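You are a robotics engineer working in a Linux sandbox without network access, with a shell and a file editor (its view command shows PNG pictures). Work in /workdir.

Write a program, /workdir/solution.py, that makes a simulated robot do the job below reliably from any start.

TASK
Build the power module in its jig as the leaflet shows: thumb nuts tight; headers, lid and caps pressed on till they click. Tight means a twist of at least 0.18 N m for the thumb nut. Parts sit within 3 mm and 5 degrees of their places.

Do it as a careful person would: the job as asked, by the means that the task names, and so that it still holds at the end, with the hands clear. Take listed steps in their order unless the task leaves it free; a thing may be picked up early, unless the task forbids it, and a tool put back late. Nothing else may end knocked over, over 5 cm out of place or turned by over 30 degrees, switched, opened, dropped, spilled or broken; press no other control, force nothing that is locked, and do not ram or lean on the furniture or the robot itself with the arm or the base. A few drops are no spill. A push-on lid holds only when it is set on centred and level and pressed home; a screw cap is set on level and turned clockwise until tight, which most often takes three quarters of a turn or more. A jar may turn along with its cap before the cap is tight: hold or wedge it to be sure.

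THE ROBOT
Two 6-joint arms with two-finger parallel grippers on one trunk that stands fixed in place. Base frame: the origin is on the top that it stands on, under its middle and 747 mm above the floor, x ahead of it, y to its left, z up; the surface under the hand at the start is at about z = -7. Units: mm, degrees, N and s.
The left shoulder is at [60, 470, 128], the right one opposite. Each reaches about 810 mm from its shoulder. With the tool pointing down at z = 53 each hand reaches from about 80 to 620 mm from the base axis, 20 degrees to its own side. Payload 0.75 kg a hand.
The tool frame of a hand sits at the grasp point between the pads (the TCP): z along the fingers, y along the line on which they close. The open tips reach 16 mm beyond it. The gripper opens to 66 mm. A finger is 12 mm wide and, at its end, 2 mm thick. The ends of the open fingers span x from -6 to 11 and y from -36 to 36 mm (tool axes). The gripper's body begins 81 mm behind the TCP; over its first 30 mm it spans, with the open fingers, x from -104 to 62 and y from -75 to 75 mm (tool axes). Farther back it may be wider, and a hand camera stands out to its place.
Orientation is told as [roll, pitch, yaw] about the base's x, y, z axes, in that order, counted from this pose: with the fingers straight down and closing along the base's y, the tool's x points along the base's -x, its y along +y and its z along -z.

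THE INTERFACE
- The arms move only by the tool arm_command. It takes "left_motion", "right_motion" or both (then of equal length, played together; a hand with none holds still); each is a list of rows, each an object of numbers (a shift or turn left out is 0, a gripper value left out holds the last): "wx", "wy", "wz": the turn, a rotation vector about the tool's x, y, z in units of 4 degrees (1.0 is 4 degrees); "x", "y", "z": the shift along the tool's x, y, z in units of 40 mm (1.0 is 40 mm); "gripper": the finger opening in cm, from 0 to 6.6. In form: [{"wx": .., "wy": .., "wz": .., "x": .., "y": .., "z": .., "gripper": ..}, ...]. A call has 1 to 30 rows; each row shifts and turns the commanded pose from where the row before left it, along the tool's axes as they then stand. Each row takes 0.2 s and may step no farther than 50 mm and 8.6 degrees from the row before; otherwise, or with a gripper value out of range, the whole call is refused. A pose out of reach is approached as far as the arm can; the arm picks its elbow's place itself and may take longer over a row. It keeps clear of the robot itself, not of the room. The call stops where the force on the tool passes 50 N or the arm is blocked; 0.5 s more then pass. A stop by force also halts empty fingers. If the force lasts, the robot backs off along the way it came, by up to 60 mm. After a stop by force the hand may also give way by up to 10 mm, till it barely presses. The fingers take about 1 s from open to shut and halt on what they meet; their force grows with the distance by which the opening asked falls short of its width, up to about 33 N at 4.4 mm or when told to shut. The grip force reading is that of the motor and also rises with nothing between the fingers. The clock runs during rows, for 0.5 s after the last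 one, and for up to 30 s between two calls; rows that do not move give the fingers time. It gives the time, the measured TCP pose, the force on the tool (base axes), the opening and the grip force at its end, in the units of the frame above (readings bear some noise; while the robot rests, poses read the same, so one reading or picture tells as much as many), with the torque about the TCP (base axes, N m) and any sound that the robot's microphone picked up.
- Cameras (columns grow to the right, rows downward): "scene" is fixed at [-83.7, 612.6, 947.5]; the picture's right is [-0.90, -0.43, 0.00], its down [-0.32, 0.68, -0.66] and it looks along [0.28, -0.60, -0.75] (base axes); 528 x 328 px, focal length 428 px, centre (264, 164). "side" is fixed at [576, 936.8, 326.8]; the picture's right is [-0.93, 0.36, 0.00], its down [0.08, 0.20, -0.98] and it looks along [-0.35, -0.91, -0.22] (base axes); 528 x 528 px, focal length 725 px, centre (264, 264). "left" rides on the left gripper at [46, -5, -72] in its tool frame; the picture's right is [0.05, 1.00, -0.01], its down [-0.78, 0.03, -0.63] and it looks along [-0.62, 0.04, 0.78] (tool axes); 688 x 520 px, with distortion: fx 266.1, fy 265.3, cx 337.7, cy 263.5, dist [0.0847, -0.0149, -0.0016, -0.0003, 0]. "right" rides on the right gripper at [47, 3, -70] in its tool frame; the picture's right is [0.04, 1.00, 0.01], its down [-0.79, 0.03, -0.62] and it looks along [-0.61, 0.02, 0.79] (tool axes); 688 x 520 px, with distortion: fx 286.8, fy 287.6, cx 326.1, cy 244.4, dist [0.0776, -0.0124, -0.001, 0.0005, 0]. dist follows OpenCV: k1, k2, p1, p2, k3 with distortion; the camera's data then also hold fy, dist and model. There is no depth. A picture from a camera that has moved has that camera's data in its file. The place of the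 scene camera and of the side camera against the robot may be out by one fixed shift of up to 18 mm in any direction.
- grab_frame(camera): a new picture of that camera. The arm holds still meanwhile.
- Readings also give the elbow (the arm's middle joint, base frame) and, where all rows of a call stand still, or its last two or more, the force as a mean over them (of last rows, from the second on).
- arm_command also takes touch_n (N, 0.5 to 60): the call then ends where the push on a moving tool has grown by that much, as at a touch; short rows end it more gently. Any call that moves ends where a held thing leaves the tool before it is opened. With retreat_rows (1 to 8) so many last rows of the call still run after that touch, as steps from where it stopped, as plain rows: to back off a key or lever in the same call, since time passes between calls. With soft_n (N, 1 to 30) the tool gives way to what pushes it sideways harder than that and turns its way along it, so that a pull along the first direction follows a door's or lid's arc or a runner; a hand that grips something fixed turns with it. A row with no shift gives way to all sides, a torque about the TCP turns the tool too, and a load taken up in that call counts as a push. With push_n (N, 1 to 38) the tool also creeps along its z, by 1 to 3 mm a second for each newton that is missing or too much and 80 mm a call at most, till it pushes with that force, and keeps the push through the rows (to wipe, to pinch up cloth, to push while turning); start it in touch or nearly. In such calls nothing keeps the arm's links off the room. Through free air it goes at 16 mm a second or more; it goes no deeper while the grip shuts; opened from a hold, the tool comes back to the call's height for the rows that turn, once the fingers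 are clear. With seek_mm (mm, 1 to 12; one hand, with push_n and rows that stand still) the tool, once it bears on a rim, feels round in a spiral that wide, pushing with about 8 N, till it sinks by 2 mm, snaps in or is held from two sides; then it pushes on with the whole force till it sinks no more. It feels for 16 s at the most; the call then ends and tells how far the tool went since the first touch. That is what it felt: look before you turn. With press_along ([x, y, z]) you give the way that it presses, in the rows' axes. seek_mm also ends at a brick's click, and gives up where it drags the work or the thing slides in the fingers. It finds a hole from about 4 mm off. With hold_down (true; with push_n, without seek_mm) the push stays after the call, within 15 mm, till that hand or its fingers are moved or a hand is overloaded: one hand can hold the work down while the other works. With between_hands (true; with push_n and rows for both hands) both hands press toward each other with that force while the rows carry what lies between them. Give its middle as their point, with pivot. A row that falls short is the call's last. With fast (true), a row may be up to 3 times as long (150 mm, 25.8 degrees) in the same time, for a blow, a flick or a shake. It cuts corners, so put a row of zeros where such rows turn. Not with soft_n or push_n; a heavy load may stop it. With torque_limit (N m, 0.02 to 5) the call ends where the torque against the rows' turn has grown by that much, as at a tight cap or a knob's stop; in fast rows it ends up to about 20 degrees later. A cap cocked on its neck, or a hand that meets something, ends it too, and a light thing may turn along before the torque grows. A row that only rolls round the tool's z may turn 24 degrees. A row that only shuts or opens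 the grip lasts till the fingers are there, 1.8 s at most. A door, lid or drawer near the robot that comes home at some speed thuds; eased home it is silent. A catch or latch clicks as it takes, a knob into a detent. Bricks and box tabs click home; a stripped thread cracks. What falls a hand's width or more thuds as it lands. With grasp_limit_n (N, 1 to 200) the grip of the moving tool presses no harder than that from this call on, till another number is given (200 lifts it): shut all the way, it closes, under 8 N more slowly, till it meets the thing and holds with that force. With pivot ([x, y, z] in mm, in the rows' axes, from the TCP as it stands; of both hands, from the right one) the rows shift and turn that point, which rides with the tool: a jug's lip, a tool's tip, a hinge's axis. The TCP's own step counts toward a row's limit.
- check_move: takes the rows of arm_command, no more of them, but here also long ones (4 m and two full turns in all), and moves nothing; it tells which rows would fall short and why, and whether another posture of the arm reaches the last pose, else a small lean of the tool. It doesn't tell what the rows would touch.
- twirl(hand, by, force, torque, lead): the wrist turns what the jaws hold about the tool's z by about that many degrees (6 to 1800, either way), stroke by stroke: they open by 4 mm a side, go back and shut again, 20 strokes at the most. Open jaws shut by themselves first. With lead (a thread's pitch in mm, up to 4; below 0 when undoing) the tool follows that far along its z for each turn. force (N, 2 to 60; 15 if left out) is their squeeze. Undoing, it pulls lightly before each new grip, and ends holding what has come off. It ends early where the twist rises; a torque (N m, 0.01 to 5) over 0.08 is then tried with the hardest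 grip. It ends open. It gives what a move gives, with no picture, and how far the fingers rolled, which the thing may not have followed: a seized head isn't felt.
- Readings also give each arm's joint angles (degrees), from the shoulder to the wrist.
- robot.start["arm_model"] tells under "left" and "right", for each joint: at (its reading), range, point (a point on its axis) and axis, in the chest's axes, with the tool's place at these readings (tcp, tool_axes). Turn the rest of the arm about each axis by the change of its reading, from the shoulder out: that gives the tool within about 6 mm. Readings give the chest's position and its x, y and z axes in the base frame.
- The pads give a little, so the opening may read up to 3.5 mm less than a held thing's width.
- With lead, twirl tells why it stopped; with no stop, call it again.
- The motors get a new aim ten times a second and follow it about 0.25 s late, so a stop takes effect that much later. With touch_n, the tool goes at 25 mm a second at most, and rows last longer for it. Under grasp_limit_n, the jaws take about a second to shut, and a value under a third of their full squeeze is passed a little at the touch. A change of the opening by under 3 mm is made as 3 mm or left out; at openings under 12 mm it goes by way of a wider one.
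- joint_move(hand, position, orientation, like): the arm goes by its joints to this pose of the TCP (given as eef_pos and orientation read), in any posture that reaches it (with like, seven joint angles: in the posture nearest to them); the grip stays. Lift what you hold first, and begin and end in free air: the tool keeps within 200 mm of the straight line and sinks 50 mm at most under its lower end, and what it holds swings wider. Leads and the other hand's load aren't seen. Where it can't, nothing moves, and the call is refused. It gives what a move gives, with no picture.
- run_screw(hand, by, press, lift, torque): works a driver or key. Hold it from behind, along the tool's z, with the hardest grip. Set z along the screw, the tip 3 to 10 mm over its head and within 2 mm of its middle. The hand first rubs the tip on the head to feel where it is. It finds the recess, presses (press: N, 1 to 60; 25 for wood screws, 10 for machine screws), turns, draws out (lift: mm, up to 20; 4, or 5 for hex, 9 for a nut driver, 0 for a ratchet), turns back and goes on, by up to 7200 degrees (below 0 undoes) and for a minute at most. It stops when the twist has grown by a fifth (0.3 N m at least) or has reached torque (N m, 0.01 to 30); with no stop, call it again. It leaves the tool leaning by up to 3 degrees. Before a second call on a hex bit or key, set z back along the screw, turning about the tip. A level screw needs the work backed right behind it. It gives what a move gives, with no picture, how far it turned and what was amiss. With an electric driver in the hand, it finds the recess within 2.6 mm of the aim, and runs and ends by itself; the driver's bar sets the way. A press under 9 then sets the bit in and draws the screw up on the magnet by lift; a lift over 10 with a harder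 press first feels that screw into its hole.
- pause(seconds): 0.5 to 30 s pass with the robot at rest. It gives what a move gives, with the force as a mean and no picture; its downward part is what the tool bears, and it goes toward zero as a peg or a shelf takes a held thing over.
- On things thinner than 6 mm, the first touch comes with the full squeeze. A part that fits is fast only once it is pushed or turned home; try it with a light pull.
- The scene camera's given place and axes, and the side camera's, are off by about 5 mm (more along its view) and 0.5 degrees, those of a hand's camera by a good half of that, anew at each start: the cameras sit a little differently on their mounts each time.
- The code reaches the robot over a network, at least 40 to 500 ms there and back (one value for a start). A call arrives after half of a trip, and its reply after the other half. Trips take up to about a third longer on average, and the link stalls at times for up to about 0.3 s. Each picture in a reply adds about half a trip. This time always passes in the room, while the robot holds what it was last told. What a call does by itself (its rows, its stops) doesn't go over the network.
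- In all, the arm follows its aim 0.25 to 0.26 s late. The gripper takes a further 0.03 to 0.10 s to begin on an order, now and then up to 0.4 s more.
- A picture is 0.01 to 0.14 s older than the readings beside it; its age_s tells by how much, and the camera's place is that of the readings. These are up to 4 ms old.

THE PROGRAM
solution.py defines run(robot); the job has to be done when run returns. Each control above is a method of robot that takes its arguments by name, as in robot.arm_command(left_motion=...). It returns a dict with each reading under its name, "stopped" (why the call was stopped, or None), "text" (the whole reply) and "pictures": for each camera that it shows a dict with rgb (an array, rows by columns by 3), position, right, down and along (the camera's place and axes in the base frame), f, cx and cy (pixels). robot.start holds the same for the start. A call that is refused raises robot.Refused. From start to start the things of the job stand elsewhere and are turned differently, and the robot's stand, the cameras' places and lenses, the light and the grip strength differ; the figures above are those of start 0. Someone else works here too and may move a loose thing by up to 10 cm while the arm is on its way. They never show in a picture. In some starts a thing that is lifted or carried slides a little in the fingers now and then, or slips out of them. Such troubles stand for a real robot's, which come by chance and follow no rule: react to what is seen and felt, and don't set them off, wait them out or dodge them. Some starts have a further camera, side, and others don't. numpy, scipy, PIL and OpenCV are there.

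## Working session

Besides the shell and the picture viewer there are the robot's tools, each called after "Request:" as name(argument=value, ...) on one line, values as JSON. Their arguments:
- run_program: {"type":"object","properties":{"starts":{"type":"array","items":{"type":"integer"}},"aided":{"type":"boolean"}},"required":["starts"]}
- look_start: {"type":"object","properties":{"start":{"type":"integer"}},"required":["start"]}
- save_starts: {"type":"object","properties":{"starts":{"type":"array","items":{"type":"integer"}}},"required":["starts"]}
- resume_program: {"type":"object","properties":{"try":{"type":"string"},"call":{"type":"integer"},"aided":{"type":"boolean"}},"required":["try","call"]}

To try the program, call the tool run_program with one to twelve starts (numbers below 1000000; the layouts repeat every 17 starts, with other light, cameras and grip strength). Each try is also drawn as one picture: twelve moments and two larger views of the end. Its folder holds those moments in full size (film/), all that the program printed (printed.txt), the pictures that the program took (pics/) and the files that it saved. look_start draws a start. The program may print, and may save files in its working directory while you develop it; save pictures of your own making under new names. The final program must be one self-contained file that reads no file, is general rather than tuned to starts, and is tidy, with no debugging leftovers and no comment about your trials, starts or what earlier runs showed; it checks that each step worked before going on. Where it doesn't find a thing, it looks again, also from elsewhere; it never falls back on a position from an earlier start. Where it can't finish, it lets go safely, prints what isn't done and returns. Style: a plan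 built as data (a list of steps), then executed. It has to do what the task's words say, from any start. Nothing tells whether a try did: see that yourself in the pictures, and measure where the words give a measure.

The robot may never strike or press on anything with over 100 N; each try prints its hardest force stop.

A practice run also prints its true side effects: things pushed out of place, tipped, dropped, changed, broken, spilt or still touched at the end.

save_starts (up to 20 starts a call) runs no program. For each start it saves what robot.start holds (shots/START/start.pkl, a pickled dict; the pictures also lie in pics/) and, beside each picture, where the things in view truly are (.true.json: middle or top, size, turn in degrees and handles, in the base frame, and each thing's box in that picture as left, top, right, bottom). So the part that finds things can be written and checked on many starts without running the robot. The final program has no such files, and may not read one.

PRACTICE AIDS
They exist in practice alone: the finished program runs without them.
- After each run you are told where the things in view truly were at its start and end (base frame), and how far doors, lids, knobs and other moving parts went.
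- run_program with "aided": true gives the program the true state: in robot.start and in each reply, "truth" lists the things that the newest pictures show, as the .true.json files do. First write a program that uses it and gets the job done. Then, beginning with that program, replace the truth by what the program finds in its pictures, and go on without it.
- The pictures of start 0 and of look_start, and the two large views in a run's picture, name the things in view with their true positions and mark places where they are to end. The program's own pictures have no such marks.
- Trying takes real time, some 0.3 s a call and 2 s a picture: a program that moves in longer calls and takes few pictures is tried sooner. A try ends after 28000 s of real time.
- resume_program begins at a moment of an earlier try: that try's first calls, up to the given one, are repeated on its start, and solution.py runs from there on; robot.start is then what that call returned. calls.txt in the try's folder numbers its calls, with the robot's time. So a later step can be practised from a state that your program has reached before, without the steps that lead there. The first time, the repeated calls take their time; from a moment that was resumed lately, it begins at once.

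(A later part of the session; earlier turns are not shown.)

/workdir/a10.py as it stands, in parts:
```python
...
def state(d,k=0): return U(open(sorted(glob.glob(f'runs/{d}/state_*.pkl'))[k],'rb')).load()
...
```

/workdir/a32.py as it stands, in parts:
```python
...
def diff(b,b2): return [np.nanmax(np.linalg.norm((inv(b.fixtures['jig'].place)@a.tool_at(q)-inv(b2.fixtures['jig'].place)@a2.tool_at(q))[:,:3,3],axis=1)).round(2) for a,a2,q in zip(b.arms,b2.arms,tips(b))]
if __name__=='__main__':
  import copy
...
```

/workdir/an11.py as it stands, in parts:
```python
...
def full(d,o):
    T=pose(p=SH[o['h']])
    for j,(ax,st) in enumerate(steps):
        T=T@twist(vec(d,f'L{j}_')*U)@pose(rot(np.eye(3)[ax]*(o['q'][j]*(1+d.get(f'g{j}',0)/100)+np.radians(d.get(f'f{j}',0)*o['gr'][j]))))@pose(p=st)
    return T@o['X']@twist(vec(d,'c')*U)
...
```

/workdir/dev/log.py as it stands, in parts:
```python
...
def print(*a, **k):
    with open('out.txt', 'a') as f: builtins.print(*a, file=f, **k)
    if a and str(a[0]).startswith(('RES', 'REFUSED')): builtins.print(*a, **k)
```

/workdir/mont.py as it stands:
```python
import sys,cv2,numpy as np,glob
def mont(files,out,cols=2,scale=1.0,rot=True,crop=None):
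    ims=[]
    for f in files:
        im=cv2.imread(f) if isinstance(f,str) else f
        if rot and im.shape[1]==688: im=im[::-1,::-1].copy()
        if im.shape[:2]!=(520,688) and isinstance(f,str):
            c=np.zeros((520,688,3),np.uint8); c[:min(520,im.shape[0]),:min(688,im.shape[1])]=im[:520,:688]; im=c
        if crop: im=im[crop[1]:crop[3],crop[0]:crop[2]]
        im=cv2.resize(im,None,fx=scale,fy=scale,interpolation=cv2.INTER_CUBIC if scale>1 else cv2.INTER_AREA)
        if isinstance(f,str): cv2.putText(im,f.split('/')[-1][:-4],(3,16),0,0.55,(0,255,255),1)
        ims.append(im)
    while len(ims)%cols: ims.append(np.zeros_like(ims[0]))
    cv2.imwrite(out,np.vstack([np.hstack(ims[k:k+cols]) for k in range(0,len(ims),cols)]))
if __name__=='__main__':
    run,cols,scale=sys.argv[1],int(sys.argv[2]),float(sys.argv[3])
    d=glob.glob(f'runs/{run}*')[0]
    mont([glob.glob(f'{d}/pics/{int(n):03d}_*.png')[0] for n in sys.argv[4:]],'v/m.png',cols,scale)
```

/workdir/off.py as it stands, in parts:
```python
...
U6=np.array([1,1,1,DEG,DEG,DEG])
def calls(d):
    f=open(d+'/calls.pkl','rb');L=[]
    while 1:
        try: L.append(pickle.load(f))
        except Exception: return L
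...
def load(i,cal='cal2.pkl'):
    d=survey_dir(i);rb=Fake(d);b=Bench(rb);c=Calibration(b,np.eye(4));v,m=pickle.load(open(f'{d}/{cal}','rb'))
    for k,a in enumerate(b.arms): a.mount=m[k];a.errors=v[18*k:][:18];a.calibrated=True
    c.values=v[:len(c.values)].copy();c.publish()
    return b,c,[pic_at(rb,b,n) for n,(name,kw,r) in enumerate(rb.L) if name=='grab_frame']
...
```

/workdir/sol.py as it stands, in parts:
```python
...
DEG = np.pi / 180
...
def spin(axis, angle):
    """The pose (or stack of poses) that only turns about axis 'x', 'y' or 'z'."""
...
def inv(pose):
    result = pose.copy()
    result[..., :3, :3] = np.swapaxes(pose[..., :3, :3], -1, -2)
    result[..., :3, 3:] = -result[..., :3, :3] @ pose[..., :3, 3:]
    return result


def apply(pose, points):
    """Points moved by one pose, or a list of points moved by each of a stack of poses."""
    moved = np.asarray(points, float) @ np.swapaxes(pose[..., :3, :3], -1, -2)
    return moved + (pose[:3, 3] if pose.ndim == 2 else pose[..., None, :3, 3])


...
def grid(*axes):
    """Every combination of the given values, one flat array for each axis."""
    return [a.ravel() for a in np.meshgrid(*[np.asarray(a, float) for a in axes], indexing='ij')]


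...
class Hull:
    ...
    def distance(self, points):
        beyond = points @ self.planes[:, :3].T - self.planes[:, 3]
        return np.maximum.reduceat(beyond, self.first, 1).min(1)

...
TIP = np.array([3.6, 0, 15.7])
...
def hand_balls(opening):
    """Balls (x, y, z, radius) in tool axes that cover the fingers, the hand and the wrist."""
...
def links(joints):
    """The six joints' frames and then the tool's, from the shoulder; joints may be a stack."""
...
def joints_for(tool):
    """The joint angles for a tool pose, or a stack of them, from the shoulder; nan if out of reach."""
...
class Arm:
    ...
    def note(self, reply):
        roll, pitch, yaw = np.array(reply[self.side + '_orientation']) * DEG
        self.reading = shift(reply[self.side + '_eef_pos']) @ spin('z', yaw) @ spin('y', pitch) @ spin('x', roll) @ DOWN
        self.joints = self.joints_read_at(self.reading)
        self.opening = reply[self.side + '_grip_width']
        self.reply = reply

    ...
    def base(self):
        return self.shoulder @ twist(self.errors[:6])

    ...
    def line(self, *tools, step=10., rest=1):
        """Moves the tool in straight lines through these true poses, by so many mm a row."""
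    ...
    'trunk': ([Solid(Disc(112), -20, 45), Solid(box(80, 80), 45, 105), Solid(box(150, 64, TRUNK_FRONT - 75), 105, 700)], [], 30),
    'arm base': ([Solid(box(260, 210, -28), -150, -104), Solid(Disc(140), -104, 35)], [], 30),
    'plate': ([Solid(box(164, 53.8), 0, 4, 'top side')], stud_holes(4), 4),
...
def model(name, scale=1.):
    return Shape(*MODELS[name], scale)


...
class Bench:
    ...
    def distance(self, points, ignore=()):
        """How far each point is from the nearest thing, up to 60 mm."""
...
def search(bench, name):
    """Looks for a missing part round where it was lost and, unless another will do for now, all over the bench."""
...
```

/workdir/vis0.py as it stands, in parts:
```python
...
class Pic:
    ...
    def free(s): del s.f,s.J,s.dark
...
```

```bash
cd /workdir && cat > a36.py <<'EOF'
from off import *
D=pickle.load(open('runs/023_start0/probe.pkl','rb'))
bound=[];free=[]
import collections
print(collections.Counter(re.sub(r'[\d.]+','',re.sub(r'row [\d, ]+\(','(',t)) for _,_,t in D))
for side,T,t in D:
    m=re.search(r"\(row (\d+): the arm would meet the robot's body; short by ([\d.]+)",t)
    sg=1 if side=='left' else -1
    if m and int(m[1])>1:
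        k=int(m[1])-1;bound.append((sg,T[k-1],T[k]))
    elif 'every row' in t: free.append((sg,T[-1]))
if __name__=='__main__':
    B=hand_balls(66);base=model('arm base');rows=[]
    for sg,A,C in bound:
        T=(A+C)/2;q=joints_for(T);F=links(q)
        P=apply(spin('z',sg*90*DEG)@T,B[:,:3]);g=base.distance(P)-B[:,3];k=g.argmin()
        rows.append((g[k],q/DEG,B[k],P[k],apply(inv(F[0])@T,B[k,:3])))
    for r in sorted(rows,key=lambda r:r[0])[::5]: print(round(r[0]),*[x.round() for x in r[1:]])
    print(len(bound),len(free))
EOF
python3 a36.py
```

```text
Counter({"left hand would fall short: (row : the arm would meet the robot's body; short by  mm and  degrees; no clear posture reaches the last pose from here)": 193, "right hand would fall short: (row : the arm would meet the robot's body; short by  mm and  degrees; no clear posture reaches the last pose from here)": 175, 'every row is in reach': 39, 'right hand would fall short: (row : joint  at its end ( is at the shoulder); short by  mm and  degrees; no clear posture reaches the last pose from here)': 28, 'left hand would fall short: (row : joint  at its end ( is at the shoulder); short by  mm and  degrees; no clear posture reaches the last pose from here)': 16, "right hand would fall short: (row : the arm would meet the robot's body; short by  mm and  degrees; no clear posture reaches the last pose from here; it does with the tool turned by [-, -, -] degrees about the base axes)": 6, "right hand would fall short: (row : the arm would meet the robot's body; short by  mm and  degrees; no clear posture reaches the last pose from here; it does with the tool turned by [-, , -] degrees about the base axes)": 5, 'left hand would fall short: (row : joint  at its end ( is at the shoulder); short by  mm and  degrees; another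 posture of the arm reaches the last pose)': 5, "left hand would fall short: (row : the arm would meet the robot's body; short by  mm and  degrees; no clear posture reaches the last pose from here; it does with the tool turned by [-, , -] degrees about the base axes)": 5, "right hand would fall short: (row : the arm would meet the robot's body; short by  mm and  degrees; no clear posture reaches the last pose from here; it does with the tool turned by [-, , ] degrees about the base axes)": 4, "left hand would fall short: (row : the arm would meet the robot's body; short by  mm and  degrees; no clear posture reaches the last pose from here; it does with the tool turned by [, , -] degrees about the base axes)": 3, "left hand would fall short: (row : the arm would meet the robot's body; short by  mm and  degrees; no clear posture reaches the last pose from here; it does with the tool turned by [-, , ] degrees about the base axes)": 3, "right hand would fall short: (row : the arm would meet the robot's body; short by  mm and  degrees; no clear posture reaches the last pose from here; it does with the tool turned by [-, -, ] degrees about the base axes)": 2, "left hand would fall short: (row : the arm would meet the robot's body; short by  mm and  degrees; no clear posture reaches the last pose from here; it does with the tool turned by [, -, ] degrees about the base axes)": 2, "left hand would fall short: (row : the arm would meet the robot's body; short by  mm and  degrees; no clear posture reaches the last pose from here; it does with the tool turned by [, , ] degrees about the base axes)": 2, "right hand would fall short: (row : the arm would meet the robot's body; short by  mm and  degrees; no clear posture reaches the last pose from here; it does with the tool turned by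 [, , -] degrees about the base axes)": 2, "left hand would fall short: (row : the arm would meet the robot's body; short by  mm and  degrees; no clear posture reaches the last pose from here; it does with the tool turned by [, -, -] degrees about the base axes)": 2, 'right hand would fall short: (row : joint  at its end ( is at the shoulder); short by  mm and  degrees; another posture of the arm reaches the last pose)': 1, 'right hand would fall short: (row : joint  at its end ( is at the shoulder); short by  mm and  degrees; no clear posture reaches the last pose from here; it does with the tool turned by [-, , -] degrees about the base axes)': 1, 'left hand would fall short: (row : joint  at its end ( is at the shoulder); short by  mm and  degrees; no clear posture reaches the last pose from here; it does with the tool turned by [, -, ] degrees about the base axes)': 1, 'left hand would fall short: (row : joint  at its end ( is at the shoulder); short by  mm and  degrees; no clear posture reaches the last pose from here; it does with the tool turned by [-, -, -] degrees about the base axes)': 1, 'right hand would fall short: (row : joint  at its end ( is at the shoulder); short by  mm and  degrees; no clear posture reaches the last pose from here; it does with the tool turned by [-, , ] degrees about the base axes)': 1, 'left hand would fall short: (row : joint  at its end ( is at the shoulder); short by  mm and  degrees; no clear posture reaches the last pose from here; it does with the tool turned by [, -, -] degrees about the base axes)': 1, 'left hand would fall short: (row : joint  at its end ( is at the shoulder); short by  mm and  degrees; no clear posture reaches the last pose from here; it does with the tool turned by [, , ] degrees about the base axes)': 1,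 "right hand would fall short: (row : the arm would meet the robot's body; short by  mm and  degrees; no clear posture reaches the last pose from here; it does with the tool turned by [, , ] degrees about the base axes)": 1})
-41 [ 62. -82. 167. -36.  79.  77.] [ 52.  -5. -80.  14.] [-8. 41.  0.] [ 26. -32.   0.]
-31 [ 71. -66. 156. -12.  76. -80.] [-23.  58. -40.   3.] [ 35. -14.   6.] [38. -1.  6.]
-29 [ 83. -52. 160.  13.  53. 130.] [ -97.  -11. -111.   19.] [ 39. -45.  20.] [ 44. -40.  20.]
-27 [-70. -63. 154.   9.  78.  36.] [ 19. -55. -30.   2.] [43.  9.  4.] [44. -6.  4.]
-25 [ 87. -31. 153. -24.  89. -69.] [-19.  55. -30.   2.] [-25.  37.   7.] [ 27. -36.   7.]
-23 [ 41. -53. 151.   3.  80. -74.] [ 17.  51. -21.   1.] [ 36. -29.   7.] [46.  8.  7.]
-23 [-59. -40. 151. -20.  88. -52.] [  0.  55. -30.   2.] [47. -3. 14.] [ 39. -27.  14.]
-21 [ -23.  -37.  150.   22.   88. -112.] [ 19.  55. -30.   2.] [-10.  49.  13.] [41. 28. 13.]
-20 [  2. -56. 163. -35.  56. 144.] [-11. -64. -85.  19.] [31. 59.  1.] [ 58. -33.   1.]
-18 [121. -37. 146. -12.  91. -45.] [ 15.  48. -13.   1.] [48. 11. 17.] [ 47. -16.  17.]
-17 [ -10.  -21.  153.  -18.   70. -141.] [ -97.  -11. -111.   19.] [ 22. -68.  32.] [63. 33. 32.]
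-16 [-38.  -6. 150. -20.  69.  32.] [10. 38.  8.  0.] [  86.   64. -120.] [ 103.  -29. -120.]
-15 [ 74. -32. 154.  20.  64. 122.] [ -97.  -11. -111.   19.] [ 53. -52.  28.] [ 65. -36.  28.]
-14 [ 28. -28. 159.  36.  74. -96.] [ 11.  64. -85.  19.] [73. -8. 29.] [41. 60. 29.]
-14 [  4. -37. 155.  -8.  59. 172.] [ -97.  -11. -111.   19.] [18. 40. 40.] [ 38. -21.  40.]
-11 [-32. -23. 146.  18.  92.  83.] [-16. -51. -21.   1.] [-5. 58. 19.] [47. 35. 19.]
-11 [ 49. -35. 152. -28.  78. -63.] [-11.  64. -85.  19.] [ 31. -58.  43.] [ 61. -24.  43.]
-10 [ -17.  -21.  154.   10.   50. -165.] [ -97.   11. -111.   19.] [-14.  77.  17.] [69. 36. 17.]
-9 [-39. -28. 157.   3.  55.  -5.] [ -1. -35.  16.   0.] [-104.  -87. -113.] [ 133.  -25. -113.]
-8 [ 15. -32. 161. -33.  63.  42.] [ 52.   5. -80.  14.] [ 16.  74. -12.] [ 67. -35. -12.]
-7 [ 51. -36. 155.  -9.  65.  21.] [ 52.  -5. -80.  14.] [ 56. -53.  16.] [76. -6. 16.]
-6 [ 77. -25. 146.  15.  90. -80.] [ 19.  55. -30.   2.] [58. 23. 31.] [51. 35. 31.]
-5 [ -26.  -56.  154.   -4.   79. -159.] [-25.  39. -50.   3.] [58. 32. 26.] [ 54. -39.  26.]
-4 [-34. -42. 150. -13.  68. 104.] [ 11. -64. -85.  19.] [45. 61. 50.] [76. -3. 50.]
-4 [ 16.  -8. 151.  16.  63. -39.] [ 8. 33. 16.  0.] [  98.  -64. -108.] [  88.   77. -108.]
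-3 [-44. -16. 155.   0.  41.  52.] [ 15. -48. -13.   1.] [ 100.   79. -107.] [ 126.  -17. -107.]
-2 [-27. -15. 149.   3.  64.  16.] [ -1. -33.  16.   0.] [ -74. -100. -106.] [ 123.  -21. -106.]
-1 [  6. -47. 155.   2.  64. 170.] [ -97.   11. -111.   19.] [20. 26. 53.] [ 23. -23.  53.]
0 [ 34. -11. 146.  -1.  59.  84.] [  8. -35.  16.   0.] [ -75.  105. -107.] [ 129.    3. -107.]
0 [ 40.  -4. 142.  14.  79. 165.] [ 8. 35. 16.  0.] [  93.  -81. -104.] [ 122.   18. -104.]
1 [ 60. -35. 156. -39.  69.  -6.] [ 11.  64. -85.  19.] [-65.  64.   2.] [ 88. -23.   2.]
2 [ 27.  -7. 146.  -7.  62. 118.] [ 10. -38.   8.   0.] [  57. -107. -106.] [ 121.    2. -106.]
2 [-85. -39. 148.   0.  70. -87.] [ 11.  64. -85.  19.] [77. -1. 56.] [77. -7. 56.]
3 [ -34.  -23.  152.   -1.   48. -106.] [10. 38.  8.  0.] [ 101.  107. -101.] [ 146.  -23. -101.]
4 [  2. -30. 154. -32.  62. -38.] [ 11.  64. -85.  19.] [-26. -90.   9.] [ 88. -29.   9.]
4 [ 23. -32. 148.  14.  68.  86.] [-11. -64. -85.  19.] [-50.  76.  45.] [89. 16. 45.]
4 [ 31. -34. 147.  -8.  69. -65.] [ 11.  64. -85.  19.] [-45.  79.  51.] [91. -1. 51.]
5 [  14.   -1.  146.  -15.   70. -130.] [ 4. 33. 16.  0.] [ 52. 109. -99.] [ 93. -77. -99.]
5 [ 17. -15. 148.  -0.  71.  11.] [-1. 35. 16.  0.] [  67. -104.  -99.] [120.  34. -99.]
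6 [ -9. -10. 146. -22.  65. 140.] [ -1. -33.  16.   0.] [ -73. -110.  -98.] [120. -55. -98.]
6 [  0. -20. 155. -34.  64.  31.] [ 8. 33. 16.  0.] [  77.  111. -108.] [ 111.  -77. -108.]
7 [ 62. -33. 152.   8.  67. -33.] [ 52.   5. -80.  14.] [ 75. -48.  22.] [89. -7. 22.]
7 [100. -41. 158.   3.  43. 108.] [-11. -64. -85.  19.] [91. 31. -0.] [95. 15. -0.]
8 [ 28. -10. 157. -68.  33. -71.] [ -97.  -11. -111.   19.] [  89. -120.  -77.] [148.  21. -77.]
9 [  4. -27. 157.   9.  53.   4.] [ 52.  -5. -80.  14.] [ 24. -91. -14.] [ 92.  18. -14.]
9 [ 73. -32. 154.  -6.  55. -48.] [ 11.  64. -85.  19.] [96. -5.  6.] [93. 23.  6.]
9 [ -1. -30. 164.  51.  38.  -9.] [   0.    0. -200.   42.] [  1. 119.  82.] [119.  -0.  82.]
10 [-69. -32. 146.  -2.  76.  48.] [ 28. -60. -50.   3.] [81.  5. 27.] [ 77. -25.  27.]
10 [  5. -27. 144.   1.  77. -92.] [ 11.  64. -85.  19.] [ -2. -96.  64.] [ 95. -11.  64.]
10 [-95. -17. 150. -14.  58. -70.] [ 9. 37. 12.  0.] [112. -55. -96.] [116. -45. -96.]
11 [ -6. -15. 149.  -6.  58. -45.] [12. 42.  0. -0.] [ 12. 115. -93.] [115.   0. -93.]
11 [ 60.  -9. 145.  15.  68.  62.] [ -1. -33.  16.   0.] [111. -21. -93.] [106.  37. -93.]
11 [ 69.   0. 146.  20.  70. 110.] [ -1. -35.  16.   0.] [113.  47. -95.] [ 89.  84. -95.]
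12 [ -33.  -14.  152.   22.   50. -159.] [-16.  51. -21.   1.] [ -54. -118.  -91.] [129.  19. -91.]
13 [-33. -28. 152.  -2.  61. -21.] [ -1. -35.  16.   0.] [-117. -110.  -91.] [156. -39. -91.]
13 [ 31. -22. 155. -11.  41. 143.] [-13. -48. -13.   1.] [-73. 119. -97.] [140.   1. -97.]
14 [ 40. -23. 155.  30.  51.  34.] [-13. -48. -13.   1.] [112. -77. -89.] [130.  37. -89.]
14 [ 15. -23. 152.  -0.  52. 103.] [-11. -64. -85.  19.] [ 30. -99.  -4.] [103.   3.  -4.]
14 [ 50. -21. 142.   6.  81.  79.] [-11. -64. -85.  19.] [ 74. -74.  59.] [104. -10.  59.]
15 [ 77. -21. 161.  18.  27. -66.] [ 28.  60. -50.   3.] [120.  11. -86.] [115.  38. -86.]
15 [  1.  -4. 147.  24.  69. -82.] [ 8. 33. 16.  0.] [ 86. -90. -89.] [ 91.  84. -89.]
15 [ -2. -27. 148. -11.  73. -11.] [ 52.   5. -80.  14.] [32. 94. 38.] [ 95. -29.  38.]
17 [ -25.  -37.  159.   20.   43. -146.] [-11.  64. -85.  19.] [ 50.  91. -13.] [104.  -6. -13.]
18 [ 55. -24. 145. -13.  79.  12.] [ 52.   5. -80.  14.] [-76.  68.  48.] [101. -12.  48.]
19 [ -57.  -30.  151.   23.   65. -160.] [ -97.   11. -111.   19.] [16. 93. 73.] [64. 68. 73.]
19 [ 48. -33. 146.  -8.  72. -37.] [ 28.  60. -50.   3.] [ 73. -55.  20.] [91.  8. 20.]
20 [-25. -17. 152.  17.  53. -79.] [13. 44. -6.  0.] [  5. 125. -89.] [116.  48. -89.]
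20 [-25. -17. 161.  45.  21.  65.] [-11. -64. -85.  19.] [ 16. 125. -65.] [120.  37. -65.]
20 [ 89. -26. 152.  -4.  53. 139.] [ -97.  -11. -111.   19.] [ 86. -66.  33.] [ 88. -64.  33.]
21 [-21. -13. 156.  33.  43. -93.] [ 19.  55. -30.   2.] [-22. 128. -88.] [112.  66. -88.]
22 [ 30. -14. 144.  -6.  67.  95.] [  8. -33.  16.   0.] [  53. -112.  -82.] [124. -10. -82.]
23 [-10. -27. 159. -50.  44. 144.] [  2. -44.  -6.   0.] [116. 129. -82.] [146. -93. -82.]
24 [  22.  -25.  153.    1.   47. -127.] [-13.  48. -13.   1.] [  35. -129.  -79.] [132. -16. -79.]
24 [-28. -24. 159. -54.  46. 144.] [ 19. -55. -30.   2.] [128.  78. -78.] [130. -76. -78.]
26 [-81. -17. 157.  -2.  41.   4.] [ 52.   5. -80.  14.] [108.  22. -42.] [110.   5. -42.]
28 [ -85.  -17.  145.  -12.   69. -103.] [-11.  64. -85.  19.] [114. -22.  32.] [112. -31.  32.]
29 [ 34.  -5. 139.  17.  82.  14.] [ -1. -35.  16.   0.] [ 88. -81. -75.] [117.  28. -75.]
31 [-74. -16. 144.  -3.  74. -38.] [-1. 33. 16.  0.] [103.  45. -73.] [112.  16. -73.]
32 [-21. -17. 160.  42.  42. -65.] [ 52.  -5. -80.  14.] [ 17. 119. -58.] [117.  26. -58.]
36 [-112.  -20.  141.    1.   78.   44.] [ 28. -60. -50.   3.] [ 91. -58.  26.] [105. -20.  26.]
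38 [-16. -11. 138.  -9.  83. -40.] [ -1. -35.  16.   0.] [101. 139. -66.] [161. -60. -66.]
405 39
```

```bash
cd /workdir && cat > a37.py <<'EOF'
from a10 import *
from a36 import bound,free
d='022_start34';b=state(d)[0];L=calls('runs/'+d);a=b.arms[1];print(a.errors/np.r_[U6,[DEG]*6,U6],b.top)
base=b.fixtures['right arm']
for n in (675,677,678,694,695,711,715,736,737,739,1163):
    a.note(L[n][2]);B=hand_balls(a.opening)
    for T in (a.shoulder@links(a.joints+a.errors[6:12])[-1],):
        P=apply(inv(base.place)@T,B[:,:3]);g=base.shape.distance(P)-B[:,3]
        print(n,L[n][2]['right_wrist_force'],*[(round(g[k]),B[k].round(),P[k].round()) for k in (np.argmin(g+999*(B[:,3]>5)),np.argmin(g+999*(B[:,3]<5)))],'tip',apply(inv(base.place)@T,TIP).round())
import matplotlib;matplotlib.use('Agg')
EOF
python3 a37.py 2>&1 | tail -16
cat > a38.py <<'EOF'
from off import *
from a36 import bound,free
ims=[]
for z in (15,0,-30,-60,-100,-140):
    im=np.full((500,400,3),255,np.uint8)
    for r in range(0,200,50): cv2.line(im,(2*r,0),(2*r,500),(200,200,200))
    for h in range(-100,101,50): cv2.line(im,(0,240-2*h),(400,240-2*h),(200,200,200) if h else (0,0,0))
    for sg,A,C in bound:
        p=apply((A+C)/2,z*Z);br=np.arctan2(-sg*p[1],p[0])/DEG
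        cv2.circle(im,(int(2*np.hypot(*p[:2])),int(240-2*p[2])),2,(0,0,255) if br<-15 else (0,160,0) if br<20 else (255,0,0) if br<70 else (0,0,0),-1)
    cv2.putText(im,str(z),(5,20),0,.6,(0,0,0));ims.append(im)
mont(ims,'v/m.png',3,1,False)
EOF
python3 a38.py >/dev/null
```

```text
675 [1.8, -1.8, 4.2] (24, array([ -4., -17.,   8.,   0.]), array([  17., -129.,  -81.])) (7, array([ -97.,  -11., -111.,   19.]), array([-41., -84.,  51.])) tip [  10. -145.  -90.]
677 [-0.1, -2.7, -5.1] (22, array([ -1., -14.,  16.,   0.]), array([  16., -127.,  -86.])) (4, array([ -97.,  -11., -111.,   19.]), array([-40., -82.,  55.])) tip [  10. -140.  -87.]
678 [3.6, -0.1, -4.4] (21, array([ -3., -15.,  12.,   0.]), array([  16., -125.,  -83.])) (6, array([ -97.,  -11., -111.,   19.]), array([-42., -83.,  54.])) tip [  10. -140.  -88.]
694 [1.4, 2.3, 3.9] (19, array([ 13., -23.,  -6.,   0.]), array([  41., -124.,  -85.])) (27, array([-11., -64., -85.,  19.]), array([ 75., -89.,  -6.])) tip [  16. -142.  -97.]
695 [-0.4, -2.3, -0.1] (19, array([ 13., -23.,  -6.,   0.]), array([  41., -124.,  -86.])) (27, array([-11., -64., -85.,  19.]), array([ 73., -89.,  -8.])) tip [  16. -142.  -99.]
711 [0.3, 2.6, 3.1] (25, array([ 12., -20.,   0.,  -0.]), array([  30., -130.,  -83.])) (12, array([-11., -64., -85.,  19.]), array([ 38., -93.,   8.])) tip [  19. -151.  -96.]
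715 [-0.1, 3.3, 3.3] (26, array([ 12., -20.,   0.,  -0.]), array([  30., -131.,  -83.])) (13, array([-11., -64., -85.,  19.]), array([ 38., -93.,   8.])) tip [  19. -152.  -95.]
736 [2.0, 0.1, 3.9] (20, array([-10., -23.,  -6.,   0.]), array([  10., -125.,  -87.])) (12, array([-11., -64., -85.,  19.]), array([ 37., -93.,  -8.])) tip [   9. -150. -111.]
737 [-0.4, -1.4, -5.2] (21, array([ -8., -20.,   0.,  -0.]), array([  12., -126.,  -83.])) (14, array([-11., -64., -85.,  19.]), array([ 42., -92.,   1.])) tip [  11. -147. -101.]
739 [1.9, 1.9, 3.2] (22, array([ -8., -20.,   0.,  -0.]), array([  12., -127.,  -88.])) (14, array([-11., -64., -85.,  19.]), array([ 42., -92.,  -4.])) tip [  11. -148. -106.]
1163 [0.7, -0.3, 5.3] (27, array([-23.,  34., -40.,   3.]), array([129., -19., -74.])) (10, array([ -97.,   11., -111.,   19.]), array([90., 38.,  5.])) tip [ 164.   -4. -133.]
Traceback (most recent call last):
  File "/workdir/a37.py", line 10, in <module>
    import matplotlib;matplotlib.use('Agg')
    ^^^^^^^^^^^^^^^^^
ModuleNotFoundError: No module named 'matplotlib'
```

View /workdir/v/m.png

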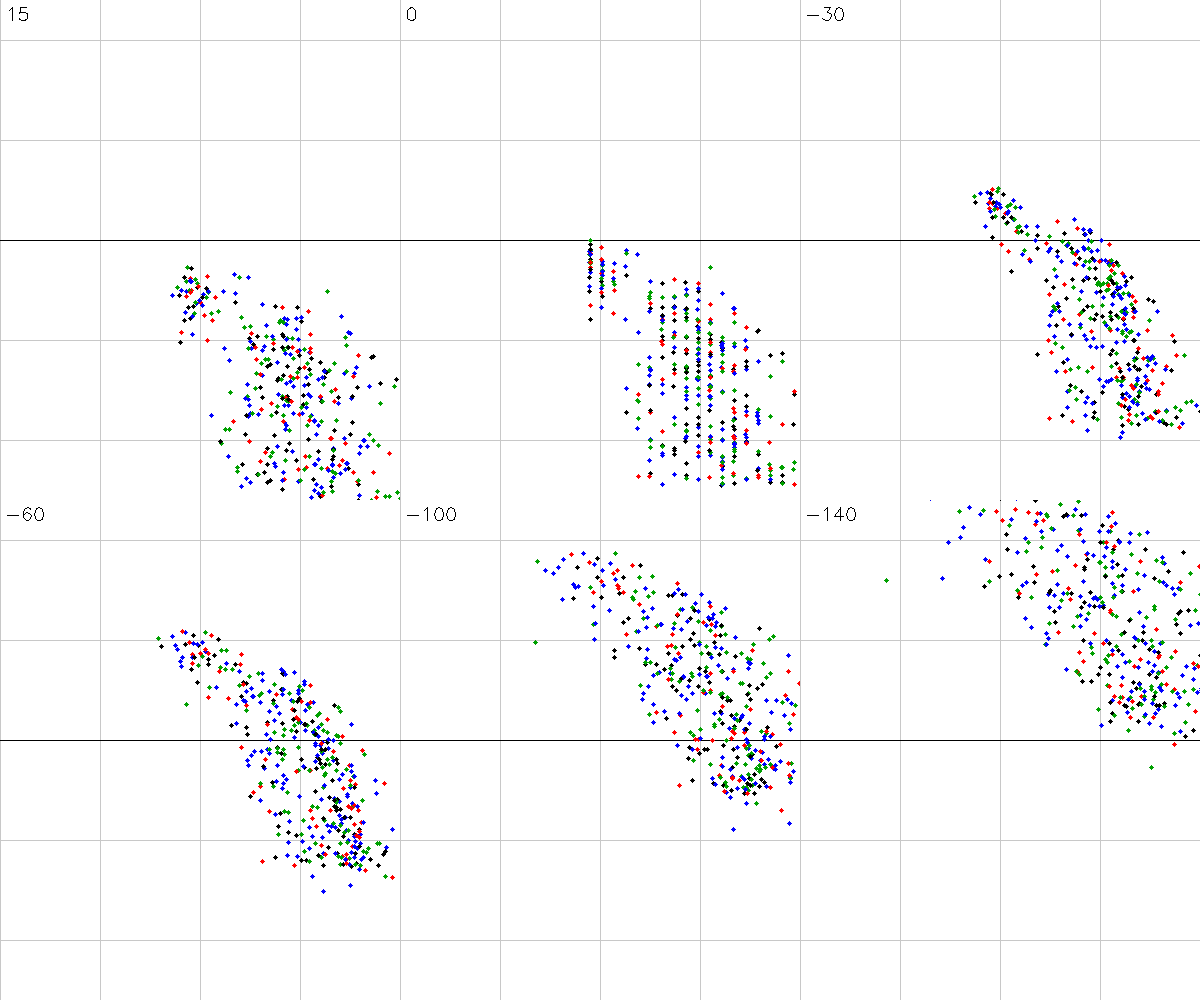

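```bash
cd /workdir && cat > a38.py <<'EOF'
from off import *
from a36 import bound,free
B=hand_balls(66);ims=[]
P=np.array([apply(spin('z',sg*90*DEG)@A,B[:,:3]) for sg,A,*_ in bound+free])
kind=np.where(B[:,3]<5,0,np.where(B[:,2]==-85,1,np.where(B[:,3]==14,2,3)));col=[(0,0,255),(0,160,0),(255,0,0),(0,0,0)]
for lo,hi in ((-130,-105),(-105,-85),(-85,-65),(-65,-45),(-45,-25),(-25,-5),(-5,15),(15,45)):
    im=np.full((360,360,3),255,np.uint8)
    for k in (3,2,1,0):
      for p,r in zip(P[:,kind==k].reshape(-1,3),np.tile(B[kind==k,3],len(P))):
        if lo<=p[2]<hi: cv2.circle(im,(int(180+p[0]),int(180-p[1])),int(max(r,1)),col[k],1)
    for r in (50,100,150): cv2.rectangle(im,(180-r,180-r),(180+r,180+r),(150,150,150))
    cv2.putText(im,str((lo,hi)),(5,20),0,.6,(0,0,0));ims.append(im)
mont(ims,'v/m.png',4,1,False)
EOF
python3 a38.py >/dev/null
```

```text
(no output)
```

View /workdir/v/m.png

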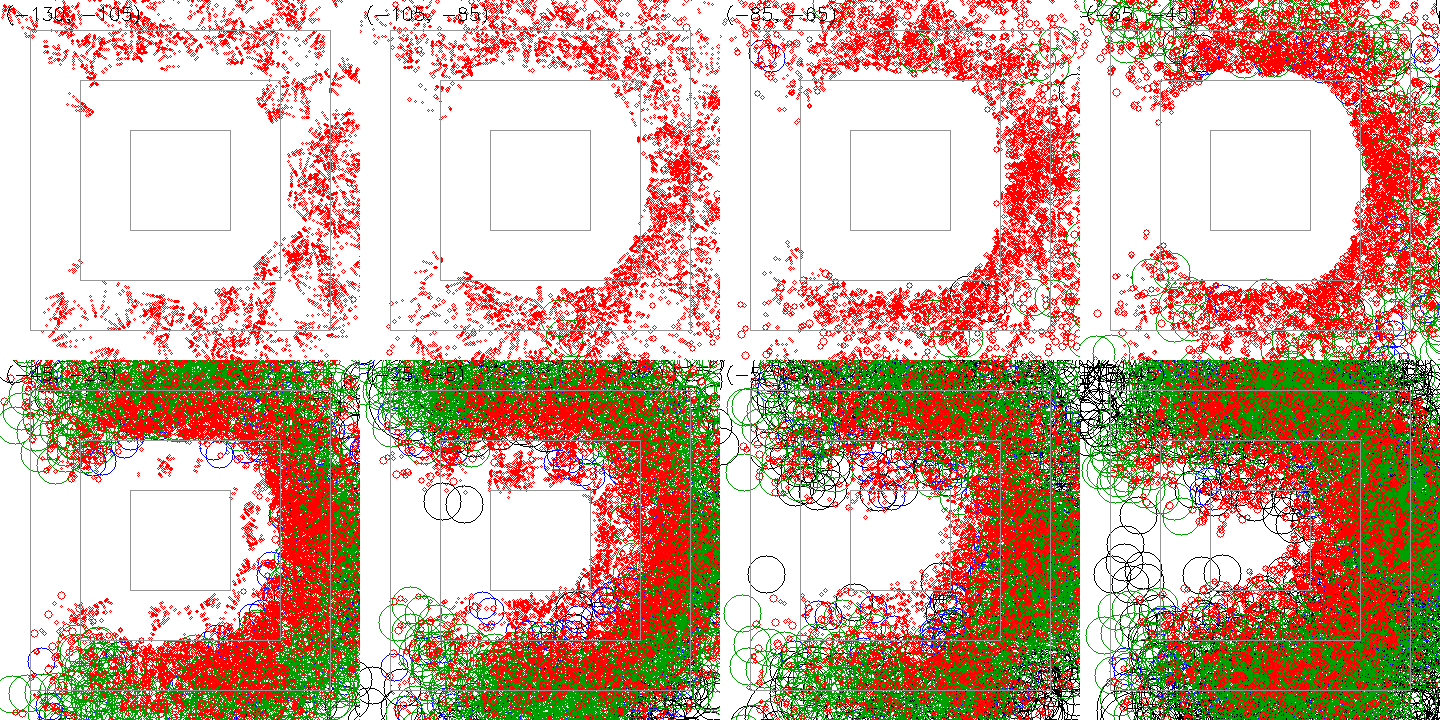

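```bash
cd /workdir && cat > a39.py <<'EOF'
from off import *
from a36 import bound,free
from scipy.optimize import least_squares
T=np.array([(A+C)/2 for sg,A,C in bound])
def cyl(P,R,H):
    a,b=np.hypot(P[...,0],P[...,1])-R,P[...,2]-H
    return np.hypot(np.maximum(a,0),np.maximum(b,0))+np.minimum(np.maximum(a,b),0)
B=hand_balls(66)
g=(cyl(apply(T,B[:,:3]),105,-40)-B[:,3]).min(1);print(np.percentile(g,[0,5,25,50,75,95,100]))
def boxpts(x0,x1,y0,y1,z0,z1): return np.c_[tuple(grid(np.linspace(x0,x1,5),np.linspace(y0,y1,5),np.linspace(z0,z1,9)))]
def res(v):
    H,x0,x1,y1,z1,z0=v
    P=np.vstack([boxpts(x0,x1,33,y1,z0,z1),boxpts(x0,x1,-33,-y1,z0,z1)])
    return np.minimum(cyl(apply(T,P),105,H).min(1),(cyl(apply(T,B[:,:3]),105,H)-B[:,3]).min(1))
r=least_squares(res,[-40,-25,28,60,16,-72],loss='soft_l1',diff_step=.02);print(r.x,np.percentile(r.fun,[0,5,25,50,75,95,100]))
for k in np.argsort(-r.fun)[:12]: print(round(r.fun[k]),joints_for(T[k])/DEG,T[k][:3,3])
EOF
python3 a39.py | tail -14
```

```text
[-14.47  -6.27  -0.83   2.72   7.17  15.46  40.3 ]
[-39.19 -10.35  13.48  37.03  22.89 -78.55] [-16.92  -8.09  -2.73   0.37   3.84   9.75  38.94]
39 [   4.06  -53.06  155.6   -19.13   64.19 -145.03] [140.68 -49.1  -21.99]
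23 [ -70.13  -49.76  156.98  -24.01   68.97 -129.8 ] [ -32.59 -133.07  -33.44]
18 [ -7.1  -43.58 152.84 -28.77  90.73 -77.01] [  47.04 -102.74   -5.02]
17 [ -70.09  -41.53  157.36   -6.78   55.08 -162.46] [  32.13 -145.49  -62.89]
15 [ 87.85 -36.66 149.53 -21.36  93.62 -63.  ] [74.85 58.5  -6.55]
15 [ -13.46  -46.68  158.98  -16.43   56.56 -141.71] [126.49 -78.75 -54.37]
15 [   2.99  -45.81  147.24   -0.92   85.9  -104.03] [94.98  1.76 -5.75]
14 [  42.2   -33.55  158.25  -42.44   69.54 -103.6 ] [165.78 -20.15 -41.15]
13 [117.41 -43.25 154.64 -32.08  90.46 106.39] [69.33 96.72 -7.11]
13 [  5.89 -47.09 155.46   1.92  64.35 170.44] [129.55  19.44 -44.73]
13 [  18.76  -13.28  153.05  -44.05   26.45 -105.46] [ 256.09   21.63 -101.25]
13 [121.4  -36.85 145.66 -12.01  91.   -44.8 ] [-9.05 94.57 -4.75]
```

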